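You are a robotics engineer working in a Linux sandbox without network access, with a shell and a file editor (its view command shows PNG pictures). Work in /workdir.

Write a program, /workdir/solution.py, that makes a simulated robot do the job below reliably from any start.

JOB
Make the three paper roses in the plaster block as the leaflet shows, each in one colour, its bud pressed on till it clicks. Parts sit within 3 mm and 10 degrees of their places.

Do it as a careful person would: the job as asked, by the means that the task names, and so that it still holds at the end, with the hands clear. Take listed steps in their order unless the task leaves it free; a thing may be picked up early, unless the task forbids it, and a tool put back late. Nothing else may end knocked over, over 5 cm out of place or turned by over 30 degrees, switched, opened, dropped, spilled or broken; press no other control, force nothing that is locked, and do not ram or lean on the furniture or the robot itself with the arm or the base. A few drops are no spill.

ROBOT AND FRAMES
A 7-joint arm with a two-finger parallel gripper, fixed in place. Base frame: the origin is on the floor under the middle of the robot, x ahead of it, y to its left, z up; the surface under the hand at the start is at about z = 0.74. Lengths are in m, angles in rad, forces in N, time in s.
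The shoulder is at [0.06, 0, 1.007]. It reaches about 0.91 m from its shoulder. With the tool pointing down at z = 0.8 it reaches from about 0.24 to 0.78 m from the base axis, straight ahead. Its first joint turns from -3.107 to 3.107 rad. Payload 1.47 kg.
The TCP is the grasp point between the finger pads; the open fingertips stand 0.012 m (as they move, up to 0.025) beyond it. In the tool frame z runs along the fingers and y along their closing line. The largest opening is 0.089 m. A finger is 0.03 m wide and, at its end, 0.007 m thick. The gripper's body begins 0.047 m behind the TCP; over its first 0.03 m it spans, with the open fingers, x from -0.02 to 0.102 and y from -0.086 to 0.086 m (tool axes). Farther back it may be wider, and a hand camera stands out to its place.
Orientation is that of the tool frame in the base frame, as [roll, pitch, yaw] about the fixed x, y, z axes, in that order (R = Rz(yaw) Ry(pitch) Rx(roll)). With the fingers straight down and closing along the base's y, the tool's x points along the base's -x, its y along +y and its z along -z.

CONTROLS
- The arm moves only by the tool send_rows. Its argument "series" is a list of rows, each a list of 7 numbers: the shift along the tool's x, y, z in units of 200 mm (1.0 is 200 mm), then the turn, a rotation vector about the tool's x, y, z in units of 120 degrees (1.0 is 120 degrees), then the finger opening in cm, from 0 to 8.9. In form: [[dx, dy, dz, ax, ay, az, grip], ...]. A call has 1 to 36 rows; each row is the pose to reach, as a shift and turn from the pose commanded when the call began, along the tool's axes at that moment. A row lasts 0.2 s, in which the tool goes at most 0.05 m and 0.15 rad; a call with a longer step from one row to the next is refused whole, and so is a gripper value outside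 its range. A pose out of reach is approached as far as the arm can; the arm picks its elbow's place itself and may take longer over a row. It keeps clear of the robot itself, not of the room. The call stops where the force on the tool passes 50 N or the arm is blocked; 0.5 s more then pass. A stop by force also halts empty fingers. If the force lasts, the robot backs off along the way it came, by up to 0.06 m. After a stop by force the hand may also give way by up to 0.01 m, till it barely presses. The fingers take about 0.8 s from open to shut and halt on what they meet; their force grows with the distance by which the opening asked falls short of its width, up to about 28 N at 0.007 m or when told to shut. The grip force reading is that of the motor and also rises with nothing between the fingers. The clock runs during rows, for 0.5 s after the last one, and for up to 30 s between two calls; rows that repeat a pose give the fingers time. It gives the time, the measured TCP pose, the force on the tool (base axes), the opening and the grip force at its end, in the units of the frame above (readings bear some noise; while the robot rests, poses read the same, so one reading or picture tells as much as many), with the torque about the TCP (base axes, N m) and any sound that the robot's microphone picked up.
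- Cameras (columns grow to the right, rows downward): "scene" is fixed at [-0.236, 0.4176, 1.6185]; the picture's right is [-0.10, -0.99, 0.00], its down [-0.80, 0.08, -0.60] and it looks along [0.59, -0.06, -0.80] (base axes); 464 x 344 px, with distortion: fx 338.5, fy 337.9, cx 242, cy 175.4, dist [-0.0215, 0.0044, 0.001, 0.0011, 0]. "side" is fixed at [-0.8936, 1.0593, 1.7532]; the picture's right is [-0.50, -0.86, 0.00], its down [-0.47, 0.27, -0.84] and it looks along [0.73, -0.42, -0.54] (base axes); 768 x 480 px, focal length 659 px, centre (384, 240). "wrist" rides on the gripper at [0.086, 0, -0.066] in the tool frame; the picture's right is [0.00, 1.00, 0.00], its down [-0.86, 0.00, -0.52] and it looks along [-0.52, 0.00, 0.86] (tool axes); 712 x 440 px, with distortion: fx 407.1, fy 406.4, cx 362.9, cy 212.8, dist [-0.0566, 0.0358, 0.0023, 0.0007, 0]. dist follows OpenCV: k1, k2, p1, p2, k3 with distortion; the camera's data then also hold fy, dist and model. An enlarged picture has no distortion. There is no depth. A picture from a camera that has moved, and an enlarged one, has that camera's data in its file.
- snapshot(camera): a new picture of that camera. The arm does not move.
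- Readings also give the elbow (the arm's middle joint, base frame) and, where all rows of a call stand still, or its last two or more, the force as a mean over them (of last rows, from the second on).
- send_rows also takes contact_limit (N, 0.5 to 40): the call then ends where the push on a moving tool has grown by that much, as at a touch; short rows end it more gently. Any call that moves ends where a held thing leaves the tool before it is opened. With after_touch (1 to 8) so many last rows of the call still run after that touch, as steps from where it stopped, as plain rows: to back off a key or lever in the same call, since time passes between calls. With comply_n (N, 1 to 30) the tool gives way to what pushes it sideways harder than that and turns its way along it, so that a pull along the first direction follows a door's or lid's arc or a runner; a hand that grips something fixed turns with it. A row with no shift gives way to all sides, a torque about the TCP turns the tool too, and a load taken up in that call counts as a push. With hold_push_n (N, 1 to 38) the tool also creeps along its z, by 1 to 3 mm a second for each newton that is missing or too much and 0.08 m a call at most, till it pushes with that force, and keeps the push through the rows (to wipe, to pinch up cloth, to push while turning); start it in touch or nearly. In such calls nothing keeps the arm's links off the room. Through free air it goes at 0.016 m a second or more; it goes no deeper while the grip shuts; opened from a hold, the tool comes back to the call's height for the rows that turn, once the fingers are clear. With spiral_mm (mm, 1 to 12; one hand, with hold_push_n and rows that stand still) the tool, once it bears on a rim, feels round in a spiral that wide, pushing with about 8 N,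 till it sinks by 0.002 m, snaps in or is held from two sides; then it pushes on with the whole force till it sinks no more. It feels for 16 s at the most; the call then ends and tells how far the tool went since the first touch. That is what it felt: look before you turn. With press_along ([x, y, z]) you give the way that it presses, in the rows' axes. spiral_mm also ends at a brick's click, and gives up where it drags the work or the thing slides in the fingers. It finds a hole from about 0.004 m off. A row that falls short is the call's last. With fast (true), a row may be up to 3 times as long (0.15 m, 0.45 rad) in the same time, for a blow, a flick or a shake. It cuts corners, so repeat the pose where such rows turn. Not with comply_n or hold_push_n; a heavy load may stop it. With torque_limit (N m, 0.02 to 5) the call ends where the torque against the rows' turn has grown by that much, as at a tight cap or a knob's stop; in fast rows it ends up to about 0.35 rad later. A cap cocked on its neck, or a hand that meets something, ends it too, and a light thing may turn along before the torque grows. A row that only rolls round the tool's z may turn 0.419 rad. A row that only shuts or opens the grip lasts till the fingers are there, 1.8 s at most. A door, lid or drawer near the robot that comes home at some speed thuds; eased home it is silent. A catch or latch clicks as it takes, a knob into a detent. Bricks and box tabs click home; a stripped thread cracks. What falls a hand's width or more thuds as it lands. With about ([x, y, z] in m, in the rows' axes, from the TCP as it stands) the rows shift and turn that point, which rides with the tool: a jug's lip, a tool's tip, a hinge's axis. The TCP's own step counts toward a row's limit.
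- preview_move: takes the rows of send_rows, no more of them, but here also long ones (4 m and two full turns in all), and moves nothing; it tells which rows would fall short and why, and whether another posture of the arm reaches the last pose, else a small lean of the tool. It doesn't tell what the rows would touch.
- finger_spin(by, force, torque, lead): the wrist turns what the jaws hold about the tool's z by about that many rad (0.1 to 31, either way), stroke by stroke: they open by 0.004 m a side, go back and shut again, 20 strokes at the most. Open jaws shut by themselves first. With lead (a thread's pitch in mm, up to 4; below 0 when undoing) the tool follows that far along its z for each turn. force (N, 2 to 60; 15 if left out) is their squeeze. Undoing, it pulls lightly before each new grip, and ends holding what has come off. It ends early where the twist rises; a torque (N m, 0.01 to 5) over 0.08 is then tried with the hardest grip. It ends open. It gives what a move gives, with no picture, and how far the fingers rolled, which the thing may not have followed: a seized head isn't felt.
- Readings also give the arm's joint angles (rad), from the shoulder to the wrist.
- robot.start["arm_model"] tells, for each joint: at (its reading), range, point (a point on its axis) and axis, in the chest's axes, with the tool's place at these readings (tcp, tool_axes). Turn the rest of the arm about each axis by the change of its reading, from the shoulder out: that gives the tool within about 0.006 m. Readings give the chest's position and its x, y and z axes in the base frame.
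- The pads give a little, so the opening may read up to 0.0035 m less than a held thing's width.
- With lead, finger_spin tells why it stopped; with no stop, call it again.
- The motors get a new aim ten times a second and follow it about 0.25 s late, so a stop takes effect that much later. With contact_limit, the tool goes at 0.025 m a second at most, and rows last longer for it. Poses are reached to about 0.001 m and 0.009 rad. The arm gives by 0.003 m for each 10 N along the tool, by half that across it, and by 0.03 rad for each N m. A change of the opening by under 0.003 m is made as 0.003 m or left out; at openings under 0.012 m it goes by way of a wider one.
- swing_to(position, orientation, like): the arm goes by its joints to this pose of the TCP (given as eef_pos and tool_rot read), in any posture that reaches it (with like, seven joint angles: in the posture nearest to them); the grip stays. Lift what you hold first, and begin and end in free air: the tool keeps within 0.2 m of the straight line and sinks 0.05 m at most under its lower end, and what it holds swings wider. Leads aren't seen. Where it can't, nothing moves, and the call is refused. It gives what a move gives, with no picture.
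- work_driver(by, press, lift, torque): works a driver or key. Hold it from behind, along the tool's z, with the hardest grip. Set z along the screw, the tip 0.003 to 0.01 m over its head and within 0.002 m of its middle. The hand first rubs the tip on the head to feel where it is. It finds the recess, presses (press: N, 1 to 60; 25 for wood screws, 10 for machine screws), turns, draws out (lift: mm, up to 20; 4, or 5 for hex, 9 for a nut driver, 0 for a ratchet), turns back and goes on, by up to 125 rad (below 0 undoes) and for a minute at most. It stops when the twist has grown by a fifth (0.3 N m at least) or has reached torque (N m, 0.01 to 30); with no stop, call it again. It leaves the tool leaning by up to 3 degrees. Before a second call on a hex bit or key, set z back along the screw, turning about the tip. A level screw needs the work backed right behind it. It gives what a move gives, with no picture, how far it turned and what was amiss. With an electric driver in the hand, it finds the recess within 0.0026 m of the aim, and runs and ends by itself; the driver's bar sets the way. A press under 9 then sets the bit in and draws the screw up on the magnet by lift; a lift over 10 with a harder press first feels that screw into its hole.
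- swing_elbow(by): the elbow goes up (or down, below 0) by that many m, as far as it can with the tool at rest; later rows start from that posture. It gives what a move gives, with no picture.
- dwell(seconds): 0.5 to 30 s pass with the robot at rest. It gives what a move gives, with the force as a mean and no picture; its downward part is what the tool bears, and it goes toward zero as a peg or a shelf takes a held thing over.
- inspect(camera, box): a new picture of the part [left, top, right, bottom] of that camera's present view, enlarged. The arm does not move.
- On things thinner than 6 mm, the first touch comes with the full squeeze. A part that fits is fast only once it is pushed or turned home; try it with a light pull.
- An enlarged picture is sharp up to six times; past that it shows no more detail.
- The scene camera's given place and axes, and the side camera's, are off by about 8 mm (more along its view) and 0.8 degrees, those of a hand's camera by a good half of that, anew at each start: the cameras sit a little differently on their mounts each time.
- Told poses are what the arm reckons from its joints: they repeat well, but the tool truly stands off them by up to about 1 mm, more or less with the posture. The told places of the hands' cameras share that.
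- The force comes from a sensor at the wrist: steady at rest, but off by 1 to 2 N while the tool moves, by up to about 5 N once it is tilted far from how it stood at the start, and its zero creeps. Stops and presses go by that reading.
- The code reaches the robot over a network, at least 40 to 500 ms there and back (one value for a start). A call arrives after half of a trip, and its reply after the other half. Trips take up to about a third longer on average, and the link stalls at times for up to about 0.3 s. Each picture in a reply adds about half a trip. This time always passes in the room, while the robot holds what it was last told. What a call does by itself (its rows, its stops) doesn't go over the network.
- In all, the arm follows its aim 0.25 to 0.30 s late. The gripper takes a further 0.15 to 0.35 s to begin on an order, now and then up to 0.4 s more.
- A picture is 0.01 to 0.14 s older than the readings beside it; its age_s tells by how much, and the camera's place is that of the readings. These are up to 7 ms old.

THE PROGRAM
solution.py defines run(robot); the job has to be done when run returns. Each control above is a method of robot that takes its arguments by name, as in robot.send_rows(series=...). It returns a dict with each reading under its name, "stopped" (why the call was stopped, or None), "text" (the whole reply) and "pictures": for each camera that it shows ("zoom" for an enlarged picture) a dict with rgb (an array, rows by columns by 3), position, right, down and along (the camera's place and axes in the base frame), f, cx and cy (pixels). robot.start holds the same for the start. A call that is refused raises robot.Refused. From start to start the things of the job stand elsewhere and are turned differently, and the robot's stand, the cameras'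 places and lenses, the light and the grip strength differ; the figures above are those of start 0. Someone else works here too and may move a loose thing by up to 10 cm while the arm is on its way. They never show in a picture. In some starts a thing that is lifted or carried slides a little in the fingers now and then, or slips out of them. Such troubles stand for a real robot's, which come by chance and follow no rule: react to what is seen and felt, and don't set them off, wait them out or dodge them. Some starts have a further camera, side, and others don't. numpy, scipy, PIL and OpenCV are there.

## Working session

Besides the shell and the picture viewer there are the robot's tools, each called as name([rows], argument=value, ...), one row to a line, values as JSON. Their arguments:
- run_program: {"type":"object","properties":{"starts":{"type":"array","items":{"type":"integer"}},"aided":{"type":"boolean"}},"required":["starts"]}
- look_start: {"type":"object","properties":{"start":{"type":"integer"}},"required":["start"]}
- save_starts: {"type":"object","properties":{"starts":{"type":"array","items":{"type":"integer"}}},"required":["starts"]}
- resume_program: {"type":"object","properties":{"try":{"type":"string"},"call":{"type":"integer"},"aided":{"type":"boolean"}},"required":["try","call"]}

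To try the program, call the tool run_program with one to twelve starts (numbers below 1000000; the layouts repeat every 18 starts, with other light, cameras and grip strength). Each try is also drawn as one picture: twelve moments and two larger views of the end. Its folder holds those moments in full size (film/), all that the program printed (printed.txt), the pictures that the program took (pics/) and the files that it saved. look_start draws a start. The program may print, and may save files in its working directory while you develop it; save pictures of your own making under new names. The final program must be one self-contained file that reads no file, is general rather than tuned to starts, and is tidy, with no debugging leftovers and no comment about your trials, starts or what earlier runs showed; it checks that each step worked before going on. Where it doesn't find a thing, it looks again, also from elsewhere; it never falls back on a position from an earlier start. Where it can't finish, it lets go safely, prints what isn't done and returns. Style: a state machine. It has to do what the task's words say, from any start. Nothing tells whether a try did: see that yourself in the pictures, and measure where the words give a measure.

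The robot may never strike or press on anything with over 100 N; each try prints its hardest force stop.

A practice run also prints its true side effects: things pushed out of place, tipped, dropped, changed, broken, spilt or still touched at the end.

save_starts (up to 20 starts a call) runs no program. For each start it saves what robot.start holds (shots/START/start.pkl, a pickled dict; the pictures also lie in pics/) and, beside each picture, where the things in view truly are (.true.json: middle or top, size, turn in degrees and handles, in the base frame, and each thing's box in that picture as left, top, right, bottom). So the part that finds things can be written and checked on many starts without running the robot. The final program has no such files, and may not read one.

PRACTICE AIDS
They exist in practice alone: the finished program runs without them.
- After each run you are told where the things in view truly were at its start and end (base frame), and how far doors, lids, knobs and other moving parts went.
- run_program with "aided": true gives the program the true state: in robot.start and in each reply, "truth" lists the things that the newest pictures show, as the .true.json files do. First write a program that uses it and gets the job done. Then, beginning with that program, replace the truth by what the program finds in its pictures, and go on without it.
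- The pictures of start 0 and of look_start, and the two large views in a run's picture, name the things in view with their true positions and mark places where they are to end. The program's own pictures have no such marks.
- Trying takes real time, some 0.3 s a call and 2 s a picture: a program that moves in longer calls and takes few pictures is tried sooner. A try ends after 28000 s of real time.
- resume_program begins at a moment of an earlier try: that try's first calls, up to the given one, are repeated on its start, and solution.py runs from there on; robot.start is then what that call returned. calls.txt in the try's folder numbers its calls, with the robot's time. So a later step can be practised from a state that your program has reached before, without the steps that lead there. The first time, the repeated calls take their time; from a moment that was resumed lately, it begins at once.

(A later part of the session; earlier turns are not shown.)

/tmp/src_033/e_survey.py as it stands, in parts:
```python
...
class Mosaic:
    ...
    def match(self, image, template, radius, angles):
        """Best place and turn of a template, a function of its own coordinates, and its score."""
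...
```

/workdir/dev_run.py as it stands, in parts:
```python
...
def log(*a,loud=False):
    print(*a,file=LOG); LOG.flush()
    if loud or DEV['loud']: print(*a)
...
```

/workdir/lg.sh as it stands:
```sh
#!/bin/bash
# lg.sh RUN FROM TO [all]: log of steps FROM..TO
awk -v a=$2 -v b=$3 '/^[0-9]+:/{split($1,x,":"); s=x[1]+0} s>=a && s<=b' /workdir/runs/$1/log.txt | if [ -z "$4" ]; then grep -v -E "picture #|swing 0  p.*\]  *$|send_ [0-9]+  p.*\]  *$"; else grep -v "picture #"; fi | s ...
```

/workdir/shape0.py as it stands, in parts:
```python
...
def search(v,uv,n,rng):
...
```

```bash
cd /workdir && for r in 44 46 41; do echo "== $r"; ./lg.sh 033_start$r 18 20 | grep -v swing | head -60 | cut -c1-170; done
```

```text
== 44
18:review None 0 call 1852 t 2604 real 4288
 seek large ring #[604, 605] sup 0.87 det 0.00 n 181 [412.71 -24.35 868.13] tilt 1.0 spin 24.4 moved [ 1.64 -2.41 0.29] 1.7deg
18:straighten None 0 call 1856 t 2608 real 4297
 1861 send_ 15 {'contact_limit': 3} p [410.7 -22.8 926.8] w 35.9/0 F [-0.5 0.7 0.4] 
18:review None 0 call 1864 t 2624 real 4316
 seek large ring #[606, 607] sup 0.89 det 0.00 n 180 [411.93 -21.02 867.92] tilt 0.2 spin 24.4 moved [0.82 1.09 0.08] 1.3deg
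18:straighten None 0 call 1868 t 2628 real 4324
 1871 send_ 15 {'contact_limit': 3} p [410.7 -22.2 927.2] w 35.9/0 F [-0.4 0.4 0.5] 
18:review None 0 call 1874 t 2639 real 4345
 seek large ring #[608, 609] sup 0.87 det 0.00 n 181 [412.61 -24.28 868.01] tilt 1.1 spin 24.4 moved [ 1.53 -2.36 0.17] 1.7deg
18:straighten None 0 call 1878 t 2645 real 4354
 1882 send_ 15 {'contact_limit': 3} p [411.2 -22. 926.8] w 35.9/0 F [-0.6 0.7 0.5] 
18:review None 0 call 1885 t 2658 real 4373
 seek large ring #[610, 611] sup 0.90 det 0.00 n 180 [412.11 -21.01 868.34] tilt 0.6 spin 24.4 moved [1.05 1.14 0.5 ] 1.4deg
18:straighten None 0 call 1889 t 2662 real 4381
 1892 send_ 15 {'contact_limit': 3} p [411.2 -22. 927.2] w 35.9/0 F [-0.5 0.5 0.7] 
18:review None 0 call 1895 t 2674 real 4398
 seek large ring #[612, 613] sup 0.89 det 0.00 n 181 [410.66 -21.61 868.19] tilt 0.1 spin 24.3 moved [-0.49 0.48 0.35] 1.2deg
19:review None 1 call 1899 t 2678 real 4406
 seek large ring #[614, 615] sup 0.89 det 0.00 n 178 [490.78 -30.42 868.37] tilt 0.3 spin 24.2 moved [0.21 1.35 0.24] 1.1deg
19:straighten None 1 call 1903 t 2682 real 4414
 1906 send_ 15 {'contact_limit': 3} p [490.6 -32. 927.5] w 35.9/0 F [-0.5 0.3 1. ] 
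19:review None 1 call 1909 t 2694 real 4431
 seek large ring #[616, 617] sup 0.89 det 0.00 n 178 [490.75 -30.24 868.3 ] tilt 0.2 spin 24.2 moved [0.2 1.52 0.17] 1.1deg
19:straighten None 1 call 1913 t 2698 real 4438
 1916 send_ 15 {'contact_limit': 3} p [490.5 -31.7 928.2] w 35.9/0 F [-0.6 0.2 0.7] 
19:review None 1 call 1919 t 2709 real 4455
 seek large ring #[618, 619] sup 0.89 det 0.00 n 178 [490.9 -30.41 868.3 ] tilt 0.2 spin 24.2 moved [0.33 1.34 0.17] 1.1deg
19:straighten None 1 call 1923 t 2713 real 4463
 1926 send_ 15 {'contact_limit': 3} p [491.2 -31.6 927.4] w 35.9/0 F [-0.5 0.2 0.5] 
19:review None 1 call 1929 t 2725 real 4482
 seek large ring #[620, 621] sup 0.91 det 0.00 n 179 [490.82 -30.33 868.38] tilt 0.3 spin 24.2 moved [0.25 1.45 0.26] 1.1deg
19:straighten None 1 call 1933 t 2729 real 4489
 1936 send_ 15 {'contact_limit': 3} p [490.4 -32.1 927.7] w 35.9/0 F [-0.5 0.3 0.6] 
19:review None 1 call 1939 t 2741 real 4507
 seek large ring #[622, 623] sup 0.89 det 0.00 n 179 [490.81 -30.37 868.39] tilt 0.3 spin 24.1 moved [0.26 1.4 0.26] 1.1deg
== 46
18:review None 0 call 1463 t 2540 real 3878
 seek large ring #[465, 466] sup 0.87 det 0.00 n 173 [553.52 187.31 867.89] tilt 1.8 spin -80.2 moved [-0.67 3.84 0.13] 2.0deg
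18:straighten None 0 call 1467 t 2545 real 3887
 1470 send_ 15 {'contact_limit': 3} p [554.5 183.4 926.9] w 36.0/0 F [-0.1 -0.4 -0.1] 
18:review None 0 call 1473 t 2559 real 3908
 seek large ring #[467, 468] sup 0.87 det 0.00 n 172 [553.48 187.49 867.65] tilt 1.5 spin -80.3 moved [-0.72 3.98 -0.1 ] 1.8deg
18:straighten None 0 call 1477 t 2564 real 3918
 1480 send_ 15 {'contact_limit': 3} p [554.3 183.8 926.8] w 36.0/0 F [-0.3 -0.7 -0.1] 
18:review None 0 call 1483 t 2578 real 3939
 seek large ring #[469, 470] sup 0.87 det 0.00 n 179 [555.34 181.98 867.9 ] tilt 0.2 spin -80.2 moved [ 1.24 -1.79 0.15] 1.0deg
18:straighten None 0 call 1487 t 2583 real 3949
 1493 send_ 15 {'contact_limit': 3} p [553.9 183.8 926.9] w 36.0/0 F [-0.4 -0.4 0.2] 
18:review None 0 call 1496 t 2604 real 3971
 seek large ring #[471, 472] sup 0.88 det 0.00 n 182 [554.64 183.63 867.94] tilt 0.3 spin -80.3 moved [ 0.51 -0.06 0.18] 1.0deg
19:review None 1 call 1502 t 2613 real 3983
 seek large ring #[473, 474] sup 0.88 det 0.00 n 172 [524.14 112.8 867.87] tilt 1.9 spin -81.1 moved [-1.14 3.89 0.65] 1.9deg
19:straighten None 1 call 1506 t 2617 real 3992
 1509 send_ 15 {'contact_limit': 3} p [524.8 109. 926. ] w 36.0/0 F [-0.5 -0.6 0.2] 
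19:review None 1 call 1512 t 2631 real 4013
 seek large ring #[475, 476] sup 0.88 det 0.00 n 181 [526.25 107.96 868.27] tilt 0.3 spin -81.1 moved [ 1.08 -1.2 1.05] 0.3deg
19:straighten None 1 call 1516 t 2636 real 4021
 1522 send_ 15 {'contact_limit': 3} p [525. 109.2 926.2] w 36.0/0 F [ 0. -0.5 0.2] 
19:review None 1 call 1525 t 2655 real 4046
 seek large ring #[477, 478] sup 0.88 det 0.00 n 182 [526.4 108.09 867.78] tilt 0.1 spin -81.1 moved [ 1.26 -1.07 0.56] 0.2deg
19:straighten None 1 call 1530 t 2663 real 4059
 1535 send_ 15 {'contact_limit': 3} p [525.3 109. 926. ] w 36.0/0 F [ 0. -0.5 0.1] 
19:review None 1 call 1538 t 2681 real 4087
 seek large ring #[479, 480] sup 0.88 det 0.00 n 180 [526.48 107.94 868.15] tilt 0.3 spin -81.1 moved [ 1.33 -1.19 0.93] 0.3deg
19:straighten None 1 call 1543 t 2688 real 4099
 1548 send_ 15 {'contact_limit': 3} p [525.4 109.3 926.6] w 36.0/0 F [ 0.2 -0.1 0.1] 
19:review None 1 call 1551 t 2707 real 4126
 seek large ring #[481, 482] sup 0.88 det 0.00 n 182 [526.34 108.22 868.12] tilt 0.2 spin -81.2 moved [ 1.18 -0.93 0.9 ] 0.3deg
== 41
18:review None 0 call 1778 t 2911 real 4974
 seek large ring #[572, 573] sup 0.87 det 0.00 n 178 [552.6 110.69 867.53] tilt 1.3 spin -125.6 moved [ 1.59 -2.92 -0.56] 1.3deg
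18:straighten None 0 call 1782 t 2916 real 4984
 1789 send_ 15 {'contact_limit': 3} p [550.8 113.4 927.3] w 36.0/0 F [-0.3 -1.4 -0.3] 
18:review None 0 call 1792 t 2937 real 5016
 seek large ring #[574, 575] sup 0.88 det 0.00 n 181 [551.17 114.96 867.37] tilt 0.4 spin -125.5 moved [ 0.1 1.6 -0.72] 0.4deg
18:straighten None 0 call 1798 t 2946 real 5032
 1801 send_ 15 {'contact_limit': 3} p [551.3 113.1 927.5] w 36.0/0 F [-0.4 -1.4 -0.5] 
18:review None 0 call 1804 t 2959 real 5053
 seek large ring #[576, 577] sup 0.88 det 0.00 n 181 [551.06 114.83 867.33] tilt 0.3 spin -125.4 moved [-0.01 1.46 -0.76] 0.3deg
18:straighten None 0 call 1808 t 2964 real 5061
 1811 send_ 15 {'contact_limit': 3} p [551.1 113.6 927.1] w 36.0/0 F [-0.4 -1.3 -0.4] 
18:review None 0 call 1814 t 2977 real 5083
 seek large ring #[578, 579] sup 0.89 det 0.00 n 178 [551.01 114.75 867.36] tilt 0.2 spin -125.5 moved [-0.06 1.35 -0.73] 0.2deg
18:straighten None 0 call 1818 t 2981 real 5092
 1821 send_ 15 {'contact_limit': 3} p [551. 113.1 927.3] w 36.0/0 F [-0.4 -1.4 -0.3] 
18:review None 0 call 1824 t 2995 real 5115
 seek large ring #[580, 581] sup 0.89 det 0.00 n 181 [551.13 114.84 867.48] tilt 0.2 spin -125.5 moved [ 0.06 1.45 -0.61] 0.3deg
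19:review None 1 call 1828 t 2999 real 5123
 seek large ring #[582, 583] sup 0.87 det 0.00 n 182 [478.89 79.43 867.78] tilt 0.3 spin -125.2 moved [ 0.5 -0.63 0.35] 0.4deg
20:review None 2 call 1832 t 3003 real 5131
 seek large ring #[584, 585] sup 0.88 det 0.00 n 163 [402.46 48.02 867.75] tilt 1.3 spin -126.3 moved [-3.38 1.45 0.04] 1.6deg
20:straighten None 2 call 1836 t 3009 real 5140
 1841 send_ 15 {'contact_limit': 3} p [405.9 46.2 926.3] w 36.0/0 F [-0.2 -1.6 -0.5] 
20:review None 2 call 1844 t 3027 real 5160
 seek large ring #[586, 587] sup 0.86 det 0.00 n 182 [406.64 46.01 867.54] tilt 0.2 spin -126.2 moved [ 0.98 -0.66 -0.16] 0.8deg
20:straighten None 2 call 1849 t 3034 real 5171
 1853 send_ 15 {'contact_limit': 3} p [405.8 46.9 926.9] w 36.0/0 F [-0.4 -1.3 -0.6] 
20:review None 2 call 1856 t 3049 real 5191
 seek large ring #[588, 589] sup 0.85 det 0.00 n 181 [406.56 46.55 867.62] tilt 0.4 spin -126.3 moved [ 0.94 -0.04 -0.08] 1.0deg
```

```bash
cd /workdir && ./lg.sh 033_start44 5 5 | grep -v -E "swing|spots|stems turned|fit block|survey|recover" | cut -c1-190 | head -70
```

```text
5:locate calyx 2 call 516 t 723 real 1117
 recognise calyx #[176, 177] sup 0.91 det 0.91 n 224 [333.87 36.63 748.65] tilt 179.7 spin 110.9 
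5:grasp calyx 2 call 524 t 734 real 1133
 choose_grasp (0.1s) cost 2.0 open 65 in part: [ 0. -10.73 -15.93] tilt 58.0 spin 90.0 tool [336.43 47. 764.79] tilt 122.1 spin 76.0
 fit calyx #[178] sup 0.01 det 0.00 n 112 [333.96 36.61 748.83] tilt 179.7 spin 111.4 moved [ 0.09 -0.02 -0. ] 0.1deg
SETBACK 5:grasp calyx call 527: the part is no longer where it was
5:locate calyx 2 call 563 t 779 real 1207
 recognise calyx #[194, 195] sup 0.91 det 0.91 n 224 [403.33 70.41 748.79] tilt 179.8 spin 51.3 
5:grasp calyx 2 call 570 t 795 real 1227
 choose_grasp (0.1s) cost 2.0 open 65 in part: [ -9.29 -5.36 -15.93] tilt 58.0 spin 30.0 tool [395.53 77.7 764.75] tilt 122.2 spin 136.9
 fit calyx #[196] sup 0.89 det 0.82 n 112 [403.5 69.86 749.21] tilt 179.9 spin 56.8 moved [ 0.17 -0.55 0.41] 0.1deg
 575 send_ 9 {'contact_limit': 4} p [396.1 76.7 765.7] w 64.9/0 F [ 1.1 0.3 -0.8] 
 576 send_ 2 p [395.7 77.5 768.2] w 45.6/2 F [1.3 0.3 1.3] STOP 2: the held thing left the tool; the commanded pose is now the measured one 
 578 send_ 2 p [396.1 78.2 768.2] w 50.0/1 F [ 1.2 0.4 -0.6] STOP 2: the held thing left the tool; the commanded pose is now the measured one 
 579 send_ 6 p [396.1 77.8 779.3] w 38.4/0 F [ 1.3 0.2 -0.7] STOP 3: the held thing left the tool; the commanded pose is now the measured one 
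SETBACK 5:grasp calyx call 579: STOP 3: the held thing left the tool; the commanded pose is now the measured one
5:set_down calyx 2 call 580 t 813 real 1250
 586 send_ 21 {'contact_limit': 2.5} p [ 504.4 -317.2 775.8] w 42.0/0 F [-0.2 -0.4 -0.3] 
5:locate calyx 2 call 621 t 862 real 1327
 recognise calyx #[212, 213] sup 0.91 det 0.90 n 224 [404.93 69.85 748.61] tilt 179.8 spin 66.9 
5:grasp calyx 2 call 628 t 876 real 1346
 choose_grasp (0.1s) cost 5.0 open 65 in part: [ -0. 2.61 -17.82] tilt 22.0 spin -90.0 tool [404.38 67.23 766.63] tilt 158.2 spin -103.7
 fit calyx #[214] sup 0.80 det 0.78 n 114 [405.12 69.02 749.3 ] tilt 179.6 spin -48.8 moved [ 0.18 -0.88 0.49] 0.6deg
 636 send_ 9 {'contact_limit': 4} p [405.3 66.7 767.4] w 64.5/0 F [ 0.6 0. -0.2] 
 637 send_ 2 p [405. 67. 767.8] w 48.3/1 F [1.1 0.2 2.2] STOP 2: the held thing left the tool; the commanded pose is now the measured one 
 638 send_ 2 p [405.1 66.8 767.7] w 54.8/0 F [ 0.2 -0.1 0.2] STOP 2: the held thing left the tool; the commanded pose is now the measured one 
SETBACK 5:grasp calyx call 639: the part has slipped out
5:set_down calyx 2 call 640 t 897 real 1371
 646 send_ 21 {'contact_limit': 2.5} p [ 497.3 -311.5 771.6] w 44.3/0 F [-0.1 -0.1 -0.3] 
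5:locate calyx 2 call 683 t 951 real 1461
 recognise calyx #[230, 231] sup 0.91 det 0.90 n 224 [404.43 66.58 749.07] tilt 179.8 spin 82.1 
5:grasp calyx 2 call 690 t 965 real 1477
 choose_grasp (0.1s) cost 2.0 open 65 in part: [ -9.29 -5.36 -15.93] tilt 58.0 spin 30.0 tool [396.65 73.87 765.04] tilt 122.2 spin 136.8
 fit calyx #[232] sup 0.89 det 0.82 n 112 [404.7 66.21 749.18] tilt 179.8 spin 61.9 moved [ 0.28 -0.38 0.11] 0.1deg
 695 send_ 9 {'contact_limit': 4} p [397.1 73.5 765.2] w 65.1/0 F [ 1.3 0.3 -0.4] 
 697 send_ 6 p [396.9 73.5 769. ] w 48.3/0 F [ 1.2 0.1 -0.8] STOP 1: the held thing left the tool; the commanded pose is now the measured one 
SETBACK 5:grasp calyx call 697: STOP 1: the held thing left the tool; the commanded pose is now the measured one
5:set_down calyx 2 call 698 t 980 real 1497
 704 send_ 21 {'contact_limit': 2.5} p [ 503. -321.4 777. ] w 48.3/0 F [-0.1 -0.3 0.3] 
5:locate calyx 2 call 739 t 1028 real 1579
 recognise calyx #[248, 249] sup 0.91 det 0.91 n 224 [405.03 66.59 748.84] tilt 179.8 spin 3.6 
5:grasp calyx 2 call 745 t 1042 real 1596
 choose_grasp (0.1s) cost 5.0 open 65 in part: [ 0. -5.72 -17.83] tilt 45.0 spin 90.0 tool [406.32 72.1 766.69] tilt 135.2 spin 76.8
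 fit calyx #[250] sup 0.90 det 0.83 n 112 [404.97 66.28 749.1 ] tilt 179.8 spin -25.9 moved [-0.06 -0.31 0.26] 0.1deg
 750 send_ 9 {'contact_limit': 4} p [406.1 71.6 766.9] w 64.5/0 F [ 0.7 -0.1 -0.3] 
 751 send_ 2 p [406.7 72.4 767.6] w 51.2/6 F [0.1 0.3 2.3] STOP 2: the held thing left the tool; the commanded pose is now the measured one 
 752 send_ 6 p [406.4 72.3 779.5] w 49.1/0 F [ 0.6 0.3 -0.1] STOP 3: the held thing left the tool; the commanded pose is now the measured one 
SETBACK 5:grasp calyx call 752: STOP 3: the held thing left the tool; the commanded pose is now the measured one
5:set_down calyx 2 call 753 t 1056 real 1613
 759 send_ 21 {'contact_limit': 2.5} p [ 502.9 -318.9 777.3] w 48.3/0 F [-0.5 -0.2 0.1] 
5:locate calyx 2 call 794 t 1106 real 1689
 recognise calyx #[266, 267] sup 0.91 det 0.90 n 224 [407.36 63.26 748.85] tilt 179.8 spin 65.6 
5:grasp calyx 2 call 801 t 1120 real 1707
 choose_grasp (0.0s) cost 5.0 open 65 in part: [ -0. 2.61 -17.82] tilt 22.0 spin -90.0 tool [406.97 60.62 766.66] tilt 158.2 spin -100.3
 fit calyx #[268] sup 0.80 det 0.78 n 114 [407.56 62.74 749.4 ] tilt 179.6 spin -42.9 moved [ 0.19 -0.57 0.56] 0.6deg
 809 send_ 9 {'contact_limit': 4} p [407.1 60. 766.9] w 64.5/0 F [ 0.3 -0.1 0.1] 
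 810 send_ 2 p [406.9 60.2 767.5] w 50.4/0 F [-0.1 -0.1 0.2] STOP 2: the held thing left the tool; the commanded pose is now the measured one 
 812 send_ 2 p [408.2 61.8 772.8] w 42.0/0 F [ 0.1 -0.2 0.3] STOP 2: the held thing left the tool; the commanded pose is now the measured one 
SETBACK 5:grasp calyx call 812: the fingers did not close on the part
5:locate calyx 2 call 846 t 1174 real 1791
 recognise calyx #[284, 285] sup 0.91 det 0.90 n 224 [407.3 59.68 748.86] tilt 179.8 spin 21.5 
5:grasp calyx 2 call 853 t 1189 real 1810
 choose_grasp (0.0s) cost 5.0 open 65 in part: [ 0. -5.72 -17.83] tilt 45.0 spin 90.0 tool [408.31 65.25 766.71] tilt 135.2 spin 79.8
 fit calyx #[286] sup 0.91 det 0.83 n 112 [407.06 59.54 749.16] tilt 179.8 spin -25.8 moved [-0.23 -0.14 0.3 ] 0.1deg
 858 send_ 9 {'contact_limit': 4} p [407.7 65. 766.8] w 64.9/0 F [-0.1 -0.1 -0.1] 
 859 send_ 2 p [408.9 65.7 769.1] w 50.0/0 F [ 0.6 0.2 -0.7] STOP 2: the held thing left the tool; the commanded pose is now the measured one 
 860 send_ 2 p [409.8 65.5 771.3] w 44.3/0 F [0.6 0.4 0. ] STOP 2: the held thing left the tool; the commanded pose is now the measured one 
 861 send_ 2 p [409.5 65.5 771.6] w 42.4/1 F [0.6 0.3 0.7] STOP 2: the held thing left the tool; the commanded pose is now the measured one 
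SETBACK 5:grasp calyx call 861: the fingers did not close on the part
GAVE UP calyx 2
```

```bash
cd /workdir && sed -n 130,322p src/a_core.py
```

```text
def finger_reach(opening):
    """How far the fingertips stand beyond the TCP; the linkage draws them back as they open."""
    return np.sqrt(55.0 ** 2 - ((opening - 19.0) / 2) ** 2) - 29.7


def finger_boxes(opening):
    """The fingers and their linkage as boxes in the tool frame: [box, axis, (low, high)]."""
    half, tip = opening / 2, finger_reach(opening)
    boxes = np.array([((-15, 15), (half, half + 7), (tip - 16, tip)),
                      ((-15, 15), (half, half + 17), (tip - 50, tip - 15)),
                      ((-16, 16), (half, half + 42), (tip - 75, tip - 31))])
    return np.r_[boxes, np.sort(boxes * [[1], [-1], [1]])]


BODY_BOXES = np.array([((-22, 22), (-45, 45), (-80, -47)), ((-40, 40), (-45, 45), (-150, -70)),
                       ((-68, -35), (-28, 28), (-150, -80)), ((62, 114), (-24, 24), (-110, -47)),
                       ((30, 90), (-10, 10), (-150, -70)), ((-50, 50), (-50, 50), (-310, -140))], float)


def corners(boxes):
    return boxes[:, np.arange(3), list(itertools.product((0, 1), repeat=3))]


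def box_distance(points, boxes):
    """Signed distance of each point from the nearest box."""
    middle, half = np.float32([boxes.mean(axis=2).T, np.ptp(boxes, axis=2).T / 2])[..., None]
    beyond = abs(np.ascontiguousarray(points.T, np.float32)[:, None] - middle) - half
    return np.min(np.sqrt(np.sum(np.maximum(beyond, 0) ** 2, axis=0)) + np.minimum(beyond.max(axis=0), 0), axis=0)


class Kinematics:
    """Forward and inverse kinematics from the robot's own arm model."""

    def __init__(self, start):
        model = start["arm_model"]
        chest = Pose(np.array(start["chest position"]) * 1000, np.array(start["chest axes"]).T)
        self.rest = np.array(model["at"])
        self.low, self.high = np.array(model["range"]).T
        self.low[5] = -1.05  # bent further this way, the hand comes too near the forearm
        self.points = chest(np.array(model["point"]) * 1000)
        self.axes = unit(np.array(model["axis"]) @ chest.R.T)
        axes = Rotation.from_matrix(chest.R @ np.array(model["tool_axes"]).T).as_matrix()
        self.tool = Pose(chest(np.array(model["tcp"]) * 1000), axes)
        self.shoulder = self.points[1]

    def forward(self, q):
        """Tool pose, and a point and the direction of each joint's axis."""
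        R, p = np.eye(3), np.zeros(3)
        points, axes = np.empty((7, 3)), np.empty((7, 3))
        for i in range(7):
            points[i], axes[i] = R @ self.points[i] + p, R @ self.axes[i]
            R = R @ turn(self.axes[i] * (q[i] - self.rest[i]))
            p = points[i] - R @ self.points[i]
        return Pose(p, R) * self.tool, points, axes

    def azimuth(self, p):
        return np.arctan2(p[1] - self.shoulder[1], p[0] - self.shoulder[0])

    def radius(self, p):
        return np.hypot(*(p - self.shoulder)[:2])

    def solve(self, goal, seed, spare=0.0):
        """Joint angles near the seed that reach the goal, if asked with room to spare; else None."""
        q, damping = np.array(seed, float), np.diag([40, 40, 1e9 if spare else 400, 40, 40, 40, 40])
        for _ in range(30):
            tool, points, axes = self.forward(q)
            miss = np.r_[goal.p - tool.p, 300 * turn_vector(goal.R @ tool.R.T)]
            if np.linalg.norm(miss) < 0.3:
                stretch = np.linalg.norm(points[5] - self.shoulder)
                roomy = np.all((q > self.low + 0.15 * spare) & (q < self.high - 0.15 * spare))
                return q if roomy and 215 + 25 * spare < stretch < 646 - 8 * spare else None
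            J = np.vstack([np.cross(axes, tool.p - points).T, 300 * axes.T])
            step = np.linalg.solve(J.T @ J + damping, J.T @ miss)
            q += step * min(1.0, 0.5 / abs(step).max())
        return None

    def postures(self, goal):
        """The elbow-up postures that reach the goal, the least twisted one first."""
        found = []
        for side in (1, -1):
            wrist = goal.p - 246 * goal.axis
            out = heading(self.azimuth(wrist))
            forearm = unit(out - 0.5 * Z)
            across = unit(forearm - (forearm @ goal.axis) * goal.axis) * side
            wrist = wrist - 76 * across
            if np.linalg.norm(wrist - self.shoulder) > 680:
                continue
            normal = np.cross(Z, out)
            bend_axis = unit(np.cross(forearm, goal.axis)) * side
            q5 = np.arctan2(np.cross(normal, bend_axis) @ forearm, normal @ bend_axis)
            q6 = side * np.arccos(np.clip(forearm @ goal.axis, -1, 1))
            q7 = np.arctan2(-across @ goal.R[:, 1], across @ goal.R[:, 0])
            stretch = np.clip(np.linalg.norm(wrist - self.shoulder), 200, 640)
            bend = np.pi - np.arccos((298 ** 2 + 351 ** 2 - stretch ** 2) / (2 * 298 * 351)) + 0.4
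            q = self.solve(goal, [self.azimuth(wrist), 1.4 - 0.65 * bend, 0, bend, q5, q6, q7], spare=1.0)
            if q is not None and q[3] > 0.6 and abs(q[4]) < 2.3:
                found.append(q)
        return sorted(found, key=lambda q: abs(q[4]))


class Arm:
    """Sends motions and keeps track of the pose that the robot was last told."""

    def __init__(self, robot):
        self.robot = robot
        self.kin = Kinematics(robot.start)
        self.reply = robot.start
        self.aim = self.pose
        self.grip = min(self.opening, OPEN)
        self.clicked = False

    @property
    def pose(self):
        axes = Rotation.from_euler("xyz", self.reply["tool_rot"]).as_matrix()
        return Pose(np.array(self.reply["eef_pos"]) * 1000, axes)

    @property
    def joints(self):
        return np.array(self.reply["joint angles"])

    @property
    def opening(self):
        return self.reply["grip_width"] * 1000

    @property
    def pinches(self):
        """Whether something keeps the fingers from the opening asked."""
        return self.opening > self.grip + 1.5

    @property
    def force(self):
        return np.array(self.reply["ft_force"])

    def move(self, goal, step=35.0, rest=0):
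        """Straight move through free air, in steps of so many mm per row. True if it got there."""
        return self.follow([(goal, step)], rest)

    def follow(self, legs, rest=0):
        """Straight moves, each given by its goal and step, in one call."""
        self._send(legs, rest)
        return not (self._resync() or self.reply["stopped"])

    def feel(self, goal, step, limit):
        """Straight move that ends where the push has grown by the limit (N). True if it ran to its end."""
        self._send([(goal, step)], 0, contact_limit=limit)
        return not self.reply["stopped"]

    def _send(self, legs, rest, **guard):
        poses = [self.aim]
        for goal, step in legs:
            start = poses[-1]
            count = int(np.clip(np.ceil(max(start.distance(goal) / step, start.angle(goal) / 0.12)), 1, 36 - rest))
            poses += [start.toward(goal, k / count) for k in range(1, count + 1)]
        rows = [[*self.aim.local(pose.p) / 200, *turn_vector(self.aim.R.T @ pose.R) / (120 * DEG), self.grip / 10]
                for pose in poses[1:] + poses[-1:] * rest]
        self.reply = self.robot.send_rows(series=[[float(v) for v in row] for row in rows], **guard)
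        self.clicked |= bool(re.search("heard.*(snap|click)", self.reply["text"]))
        start, self.aim = self.aim, poses[-1]
        if self.reply["stopped"]:
            way = self.aim.p - start.p
            self.aim = start.toward(self.aim, np.clip((self.pose.p - start.p) @ way / max(way @ way, 1e-6), 0, 1))

    def swing(self, goal, joints):
        """Move by the joints to a pose in a chosen posture. False if the robot finds no way."""
        angles = Rotation.from_matrix(goal.R).as_euler("xyz")
        try:
            self.reply = self.robot.swing_to(position=(goal.p / 1000).tolist(), orientation=angles.tolist(),
                                             like=[float(v) for v in joints])
        except self.robot.Refused:
            return False
        self.aim = goal
        self._resync()
        if self.reply["stopped"]:
            raise Setback(self.reply["stopped"])
        return True

        self.grip = float(np.clip(opening, 0, OPEN))
        self._send([(self.aim, 1)], 1)

    def pinch(self, width):
        """Shuts the fingers on a thing of about this width, asking only a few mm less than they find."""
        self.set_grip(width - 4.5)
        while self.opening < self.grip + 2.8 and self.grip > max(0.0, width - 9):
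            self.set_grip(self.grip - 3.2)

    def _resync(self):
        """Adopts the measured pose where the arm has clearly not followed its aim."""
        pose = self.pose
        missed = pose.distance(self.aim) > 3 or pose.angle(self.aim) > 0.03
        if missed:
            self.aim = pose
        return missed
```

```bash
cd /workdir && cat > t_inv.py <<'E'
import re,glob,sys
for f in sorted(glob.glob('runs/0[23]*/log.txt')):
    L=[l for l in open(f) if 'picture #' not in l and ' swing ' not in l]
    for i,l in enumerate(L):
        if 'choose_grasp' in l and 'cost' in l:
            m=[x for x in L[max(0,i-4):i] if re.search(r'recognise|seek',x)]
            if not m: continue
            t=re.search(r'\[([^\]]*)\] tilt ([\d.]+)',m[-1])
            if not t or float(t[2])<150 or 'bud' in m[-1] or 'stem' in m[-1]: continue
            name=re.search(r'(calyx|large|medium|small)',m[-1])[1]
            g=re.search(r'in part: \[([^\]]*)\] tilt ([\d.]+) spin ([-\d.]+)',l)
            out='?';ws=[]
            for x in L[i+1:i+22]:
                w=re.search(r'p \[([^\]]*)\] w ([\d.]+)/(\d+)',x)
                if w: ws.append(f'{float(w[1].split()[2]):.1f}/{w[2]}')
                if 'SETBACK' in x: out='FAIL '+x.split(': ')[-1][:30].strip(); break
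                if re.match(r'\d+:(align|set_down)',x): out='ok'; break
            print(f[5:16],name,t[1].split()[2],'tilt',t[2],'g',g[2],g[3],out,ws[-4:])
E
python3 t_inv.py | grep calyx; python3 t_inv.py | grep -v calyx | awk '{print $2,$7,$9}' | sort | uniq -c; sed -n 60,174p src/b_shapes.py; cat src/c_parts.py | cut -c1-200
```

```text
032_start31 calyx 748.87 tilt 179.9 g 58.0 90.0 FAIL the fingers did not close on t ['765.1/64.4', '767.7/46.1', '768.0/45.4', '770.2/41.8']
032_start31 calyx 748.71 tilt 179.8 g 58.0 150.0 FAIL the part has slipped out ['765.1/64.8', '767.4/46.4', '767.8/48.2', '807.0/45.4']
032_start31 calyx 748.82 tilt 179.9 g 58.0 150.0 FAIL the held thing left the tool; ['765.9/49.7', '768.2/44.3', '767.8/45.7', '783.8/42.1']
032_start31 calyx 748.78 tilt 179.8 g 58.0 -150.0 FAIL the held thing left the tool; ['764.7/64.4', '766.7/49.7', '766.7/49.7', '779.8/40.3']
032_start31 calyx 748.95 tilt 179.9 g 58.0 150.0 FAIL the fingers did not close on t ['764.6/64.4', '766.3/50.8', '770.9/40.0', '770.5/38.9']
032_start32 calyx 747.57 tilt 179.8 g 58.0 90.0 FAIL the held thing left the tool; ['763.8/65.2', '766.9/49.6', '767.0/49.6', '790.3/39.6']
032_start32 calyx 748.06 tilt 179.8 g 22.0 -90.0 FAIL the part is no longer where it ['895.2/65.2', '807.3/65.2']
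033_start43 calyx 747.65 tilt 179.8 g 33.0 150.0 FAIL the fingers did not close on t ['803.9/64.4', '788.6/64.4', '767.4/64.4', '767.2/57.3']
033_start43 calyx 747.72 tilt 179.8 g 58.0 -30.0 FAIL the held thing left the tool; ['764.4/64.0', '766.7/50.0', '766.7/50.0', '782.9/40.7']
033_start43 calyx 747.39 tilt 179.7 g 33.0 150.0 FAIL the held thing left the tool; ['767.4/48.9', '768.5/47.6', '768.6/47.6', '794.8/42.0']
033_start43 calyx 747.52 tilt 179.8 g 45.0 -30.0 FAIL the held thing left the tool; ['765.9/64.4', '768.1/50.0', '768.1/50.0', '789.3/42.4']
033_start43 calyx 747.42 tilt 179.8 g 33.0 150.0 FAIL the held thing left the tool; ['768.0/50.4', '772.4/41.2', '771.0/44.4', '779.5/48.9']
033_start43 calyx 747.67 tilt 179.8 g 45.0 -30.0 FAIL the held thing left the tool; ['767.3/50.4', '769.1/46.8', '767.0/51.2', '780.7/42.4']
033_start43 calyx 748.22 tilt 179.7 g 33.0 150.0 FAIL the part has slipped out ['767.1/64.8', '768.8/48.4', '768.3/53.2', '824.4/45.2']
033_start43 calyx 747.89 tilt 179.8 g 58.0 -30.0 FAIL the fingers did not close on t ['764.3/64.8', '765.0/48.4', '765.0/45.2', '765.3/41.6']
033_start43 calyx 747.46 tilt 179.8 g 45.0 -30.0 FAIL the held thing left the tool; ['766.3/65.2', '770.2/44.4', '768.3/50.0', '787.9/41.6']
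033_start43 calyx 747.77 tilt 179.8 g 45.0 -30.0 FAIL the held thing left the tool; ['766.7/64.8', '767.8/50.0', '767.9/50.0', '780.9/34.9']
033_start43 calyx 747.79 tilt 179.7 g 45.0 -30.0 FAIL the held thing left the tool; ['768.8/47.2', '769.6/45.6', '768.7/45.6', '790.3/41.6']
033_start43 calyx 747.58 tilt 179.8 g 22.0 150.0 FAIL the fingers did not close on t ['766.2/64.4', '766.7/50.0', '769.8/45.2', '772.4/40.7']
033_start43 calyx 747.56 tilt 179.6 g 22.0 150.0 FAIL the held thing left the tool; ['768.3/47.2', '768.5/46.3', '768.5/46.3', '778.1/38.8']
033_start43 calyx 748.12 tilt 179.6 g 22.0 150.0 FAIL the fingers did not close on t ['766.7/64.8', '769.2/45.6', '769.5/44.8', '771.5/41.6']
033_start44 calyx 748.65 tilt 179.7 g 58.0 90.0 FAIL the part is no longer where it ['908.7/64.9', '788.8/64.9']
033_start44 calyx 748.79 tilt 179.8 g 58.0 30.0 FAIL the held thing left the tool; ['768.2/45.6', '770.0/42.0', '768.2/50.0', '779.3/38.4']
033_start44 calyx 748.61 tilt 179.8 g 22.0 -90.0 FAIL the part has slipped out ['767.4/64.5', '767.8/48.3', '767.7/54.8', '823.0/44.3']
033_start44 calyx 749.07 tilt 179.8 g 58.0 30.0 FAIL the held thing left the tool; ['778.3/65.1', '765.2/65.1', '765.3/53.1', '769.0/48.3']
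033_start44 calyx 748.84 tilt 179.8 g 45.0 90.0 FAIL the held thing left the tool; ['785.0/64.5', '766.9/64.5', '767.6/51.2', '779.5/49.1']
033_start44 calyx 748.85 tilt 179.8 g 22.0 -90.0 FAIL the fingers did not close on t ['766.9/64.5', '767.5/50.4', '769.2/46.0', '772.8/42.0']
033_start44 calyx 748.86 tilt 179.8 g 45.0 90.0 FAIL the fingers did not close on t ['766.8/64.9', '769.1/50.0', '771.3/44.3', '771.6/42.4']
033_start46 calyx 748.25 tilt 179.9 g 33.0 150.0 FAIL the part is no longer where it ['910.8/64.4', '803.7/64.4']
033_start46 calyx 748.09 tilt 179.9 g 33.0 150.0 FAIL the fingers did not close on t ['803.9/64.4', '787.9/64.4', '767.2/64.4', '766.6/58.0']
033_start46 calyx 747.72 tilt 179.9 g 33.0 90.0 FAIL the fingers did not close on t ['767.4/64.4', '767.9/50.0', '771.2/44.0', '770.9/42.8']
      1 large 33.0 FAIL
      3 large 33.0 ok
      1 large 58.0 FAIL
      1 medium 33.0 FAIL
      1 medium 33.0 ok
      2 medium 58.0 ok
     11 small 33.0 FAIL
        """Whether the wall is there at these points of the round surface."""
        return np.ones(points.shape[:-1], bool)

    def wall(self, points):
        """The part's radius at the height and in the direction of these points."""
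        return np.interp(points[..., 2], self.profile[:, 1], self.profile[:, 0], left=0, right=0)

    def rays(self, points, eye):
        return points[:, None] + np.arange(1.5, 50, 1.5)[:, None] * unit(eye - points)[:, None]

    def hides(self, points, eye):
        path = self.rays(points, eye)
        return np.any(np.hypot(path[..., 0], path[..., 1]) < self.wall(path) - 0.3, axis=1)

    def limb(self, eye):
        """Where the round surface turns away from the eye, with its normals there."""
        grid = np.concatenate([self.surface, self.normals], axis=-1)
        facing = np.sum((eye - self.surface) * self.normals, axis=-1)
        found = []
        for first, second in ((np.s_[:-1, :-1], np.s_[1:, :-1]), (np.s_[:, :-1], np.s_[:, 1:])):
            a, b = facing[first], facing[second]
            flips = a * b < 0
            share = (a[flips] / (a[flips] - b[flips]))[:, None]
            found.append(grid[first][flips] * (1 - share) + grid[second][flips] * share)
        found = np.concatenate(found)
        found = found[self.covers(found[:, :3])]
        return found[:, :3], unit(found[:, 3:])

    def edges(self, eye):
        """Edges seen from the eye: points, normals across the line of sight, weights, detail flags."""
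        limb, outward = self.limb(eye)
        points = np.r_[self.points, limb]
        normals = np.r_[unit(np.cross(self.tangents, self.points - eye)), outward]
        weights = np.r_[np.ones(len(self.points)), np.full(len(limb), self.limb_weight)]
        detail = np.r_[self.is_detail, np.zeros(len(limb), bool)]
        seen = ~self.hides(points + np.r_[0 * self.points, 0.5 * outward], eye)
        return points[seen], normals[seen], weights[seen], detail[seen]


class Bowl(Shape):
    """Six petals round a hub. One petal's rim is given as (angle in degrees, radius, height)."""

    period = np.pi / 3
    limb_weight = 0.3
    HUB = 5.0

    def __init__(self, name, profile, rim):
        angles, radii, heights = np.array(rim, float).T
        self.rim = angles * DEG, heights
        self.span = radii.max()
        petals = [np.column_stack([radii * np.cos(a), radii * np.sin(a), heights])
                  for a in angles * DEG + self.period * np.arange(6)[:, None]]
        super().__init__(name, profile, [samples(petal, self.span / 12) for petal in petals],
                         [circle(5.47, self.HUB), circle(2.58, self.HUB, count=16), circle(2.58, 0, count=16)])

    def covers(self, points):
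        angle = wrap(np.arctan2(points[..., 1], points[..., 0]), self.period)
        return points[..., 2] < np.interp(angle, *self.rim)

    def hides(self, points, eye):
        path = self.rays(points, eye)
        radius, height = np.hypot(path[..., 0], path[..., 1]), path[..., 2]
        inside = radius < np.interp(height, self.profile[:, 1], self.profile[:, 0], left=0)
        which, step = np.nonzero(inside[:, 1:] != inside[:, :-1])
        crossing = (path[which, step] + path[which, step + 1]) / 2
        hidden = np.any((radius < 5.3) & (height > 0) & (height < self.HUB - 0.2), axis=1)
        hidden[which[self.covers(crossing - 0.5 * Z)]] = True
        return hidden


class Roll(Shape):
    """A round body that ends in a rolled strip. The strip's top is given every 30 degrees from its outer end."""

    def __init__(self, name, profile, pitch, tops):
        self.outer, self.shoulder = profile[-1]
        self.pitch, self.tops = pitch, (np.arange(len(tops)) * 30 * DEG, tops)
        angles = np.linspace(0, self.tops[0][-1], 41)
        radii = self.outer - pitch * angles / (2 * np.pi)
        edge = np.column_stack([radii * np.cos(angles), radii * np.sin(angles), np.interp(angles, *self.tops)])
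        rim = circle(self.outer, self.shoulder)
        super().__init__(name, [*profile, (self.outer, max(tops))], [circle(*profile[0]), samples(edge, 1.8)],
                         [(rim[0][13:], rim[1][13:]), samples([rim[0][0], edge[0]], 1.0)])
        strip = self.surface[:, 0, 2] > self.shoulder
        self.surface[strip, :, :2] *= 1 - pitch / self.outer * np.linspace(0, 1, 37)[:, None]

    def covers(self, points):
        return points[..., 2] < np.interp(np.arctan2(points[..., 1], points[..., 0]) % (2 * np.pi), *self.tops)

    def wall(self, points):
        turns = np.arctan2(points[..., 1], points[..., 0]) / (2 * np.pi) % 1
        return (super().wall(points) - self.pitch * turns * (points[..., 2] > self.shoulder)) * self.covers(points)


class Slab(Shape):
    """A flat face given by its outlines alone."""

    period = np.pi

    def __init__(self, name, outlines, details=()):
        super().__init__(name, [(0, -1), (0, 0)], outlines, details)

    def covers(self, points):
        return np.zeros(points.shape[:-1], bool)


def leaf(base, tip, across, widths):
    """Outline of a flat leaf from its half widths along the midrib."""
    midrib = np.linspace(base, tip, len(widths))
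    side = np.outer(widths, unit(across))
    return samples(np.r_[midrib[1:] + side[1:], (midrib - side)[-2:0:-1]])


def rectangle(x, y, spacing):
    corners = np.array([(x[0], y[0], 0), (x[1], y[0], 0), (x[1], y[1], 0), (x[0], y[1], 0)], float)
    return [samples([a, b], spacing) for a, b in zip(corners, np.roll(corners, -1, axis=0))]
CALYX = Bowl("calyx", [(5.5, 0), (10, 0.7), (14.6, 2), (19.5, 4.1), (23.7, 7.5), (26.6, 10)],
             [(-28.3, 14.6, 2), (-22.3, 17.2, 3), (-16.8, 19.5, 4.1), (-11.3, 21.8, 5.6), (-5.3, 24, 7.5),
              (0.7, 26.4, 9.8), (6.7, 24, 7.5), (12.7, 21.8, 5.6), (18.2, 19.5, 4.1), (23.7, 17.2, 3),
              (29.7, 14.6, 2)])
LARGE = Bowl("large ring", [(5.5, 0), (12, 1.5), (17.6, 4), (21.3, 7.2), (25.5, 12), (28.7, 18)],
             [(-36.6, 23.7, 10.7), (-30.6, 25.7, 13.6), (-23.6, 27, 15.8), (-16.6, 27.9, 17.1), (-6.6, 28.5, 17.9),
              (3.4, 28.7, 18), (13.4, 28.5, 17.3), (23.4, 27.7, 15.5), (30.4, 26.6, 13.3), (34, 25.8, 11.8)])
MEDIUM = Bowl("medium ring", [(5.5, 0), (10.3, 1.8), (14.9, 5), (17.8, 9), (19.8, 14.5), (22.2, 20)],
              [(-35, 19, 13.9), (-29, 20, 16.3), (-23, 20.9, 18.1), (-16, 21.5, 19.2), (-7, 22, 20), (2, 22.2, 20),
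               (11, 22.2, 19.7), (20, 21.9, 18.6), (27, 21.3, 17.1), (33, 20.6, 15.1)])
SMALL = Bowl("small ring", [(5.5, 0), (7.8, 2), (10.9, 5.5), (12.8, 10), (13.9, 15), (15.2, 20.4)],
             [(-36, 12.9, 15), (-30, 13.5, 17.3), (-23, 14.1, 18.8), (-17, 14.6, 19.8), (-7, 15, 20.4), (3, 15.2, 20.4),
              (13, 15.25, 20), (23, 14.9, 18.7), (29, 14.4, 17.1), (33, 14.2, 15.8)])
BUD = Roll("bud", [(5.42, 0), (7.72, 7), (7.72, 20)], 1.56,
           [25.6, 26.3, 26.1, 24.8, 24.9, 25.8, 26.5, 26.3, 25.3, 24.9, 26.2, 27, 26.8, 26, 25.9])
LEAF = [0, 5.2, 8.4, 9.7, 8.9, 6.7, 3.6, 0]
STEM = Shape("stem", [(2, 0), (3, 2.5), (3, 97.5), (6.5, 105.5), (6.5, 108), (2, 108.1), (2, 135.5), (0.9, 139)],
             [circle(6.5, 108), circle(2, 0, count=12), circle(0.9, 139, count=8)],
             [leaf((0.5, 0, 45.8), (29.9, 0, 63.9), (-0.23, 1, 0.39), LEAF),
              leaf((-0.5, 0, 55.8), (-29.9, 0, 73.9), (0.23, -1, 0.39), LEAF)])
SPIKE = Shape("spike", [(2, 112), (2, 135.5), (0.9, 139)], [circle(0.9, 139, count=8)])
COLLAR = 108.0
HOLES = np.array([-80.0, 0.0, 80.0])
BLOCK_SIZE = np.array([236.0, 58.0, 50.0])
BLOCK = Slab("block", rectangle((-118, 118), (-29, 29), 5), [circle(3.5, 0, x, 16) for x in HOLES])
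LEAFLET_SIZE = np.array([420.0, 335.0])
LEAFLET_SLOPE = 60 * DEG
LEAFLET = Slab("leaflet", rectangle((-210, 210), (0, 335), 10))
MAT_THICKNESS = 6.0
```

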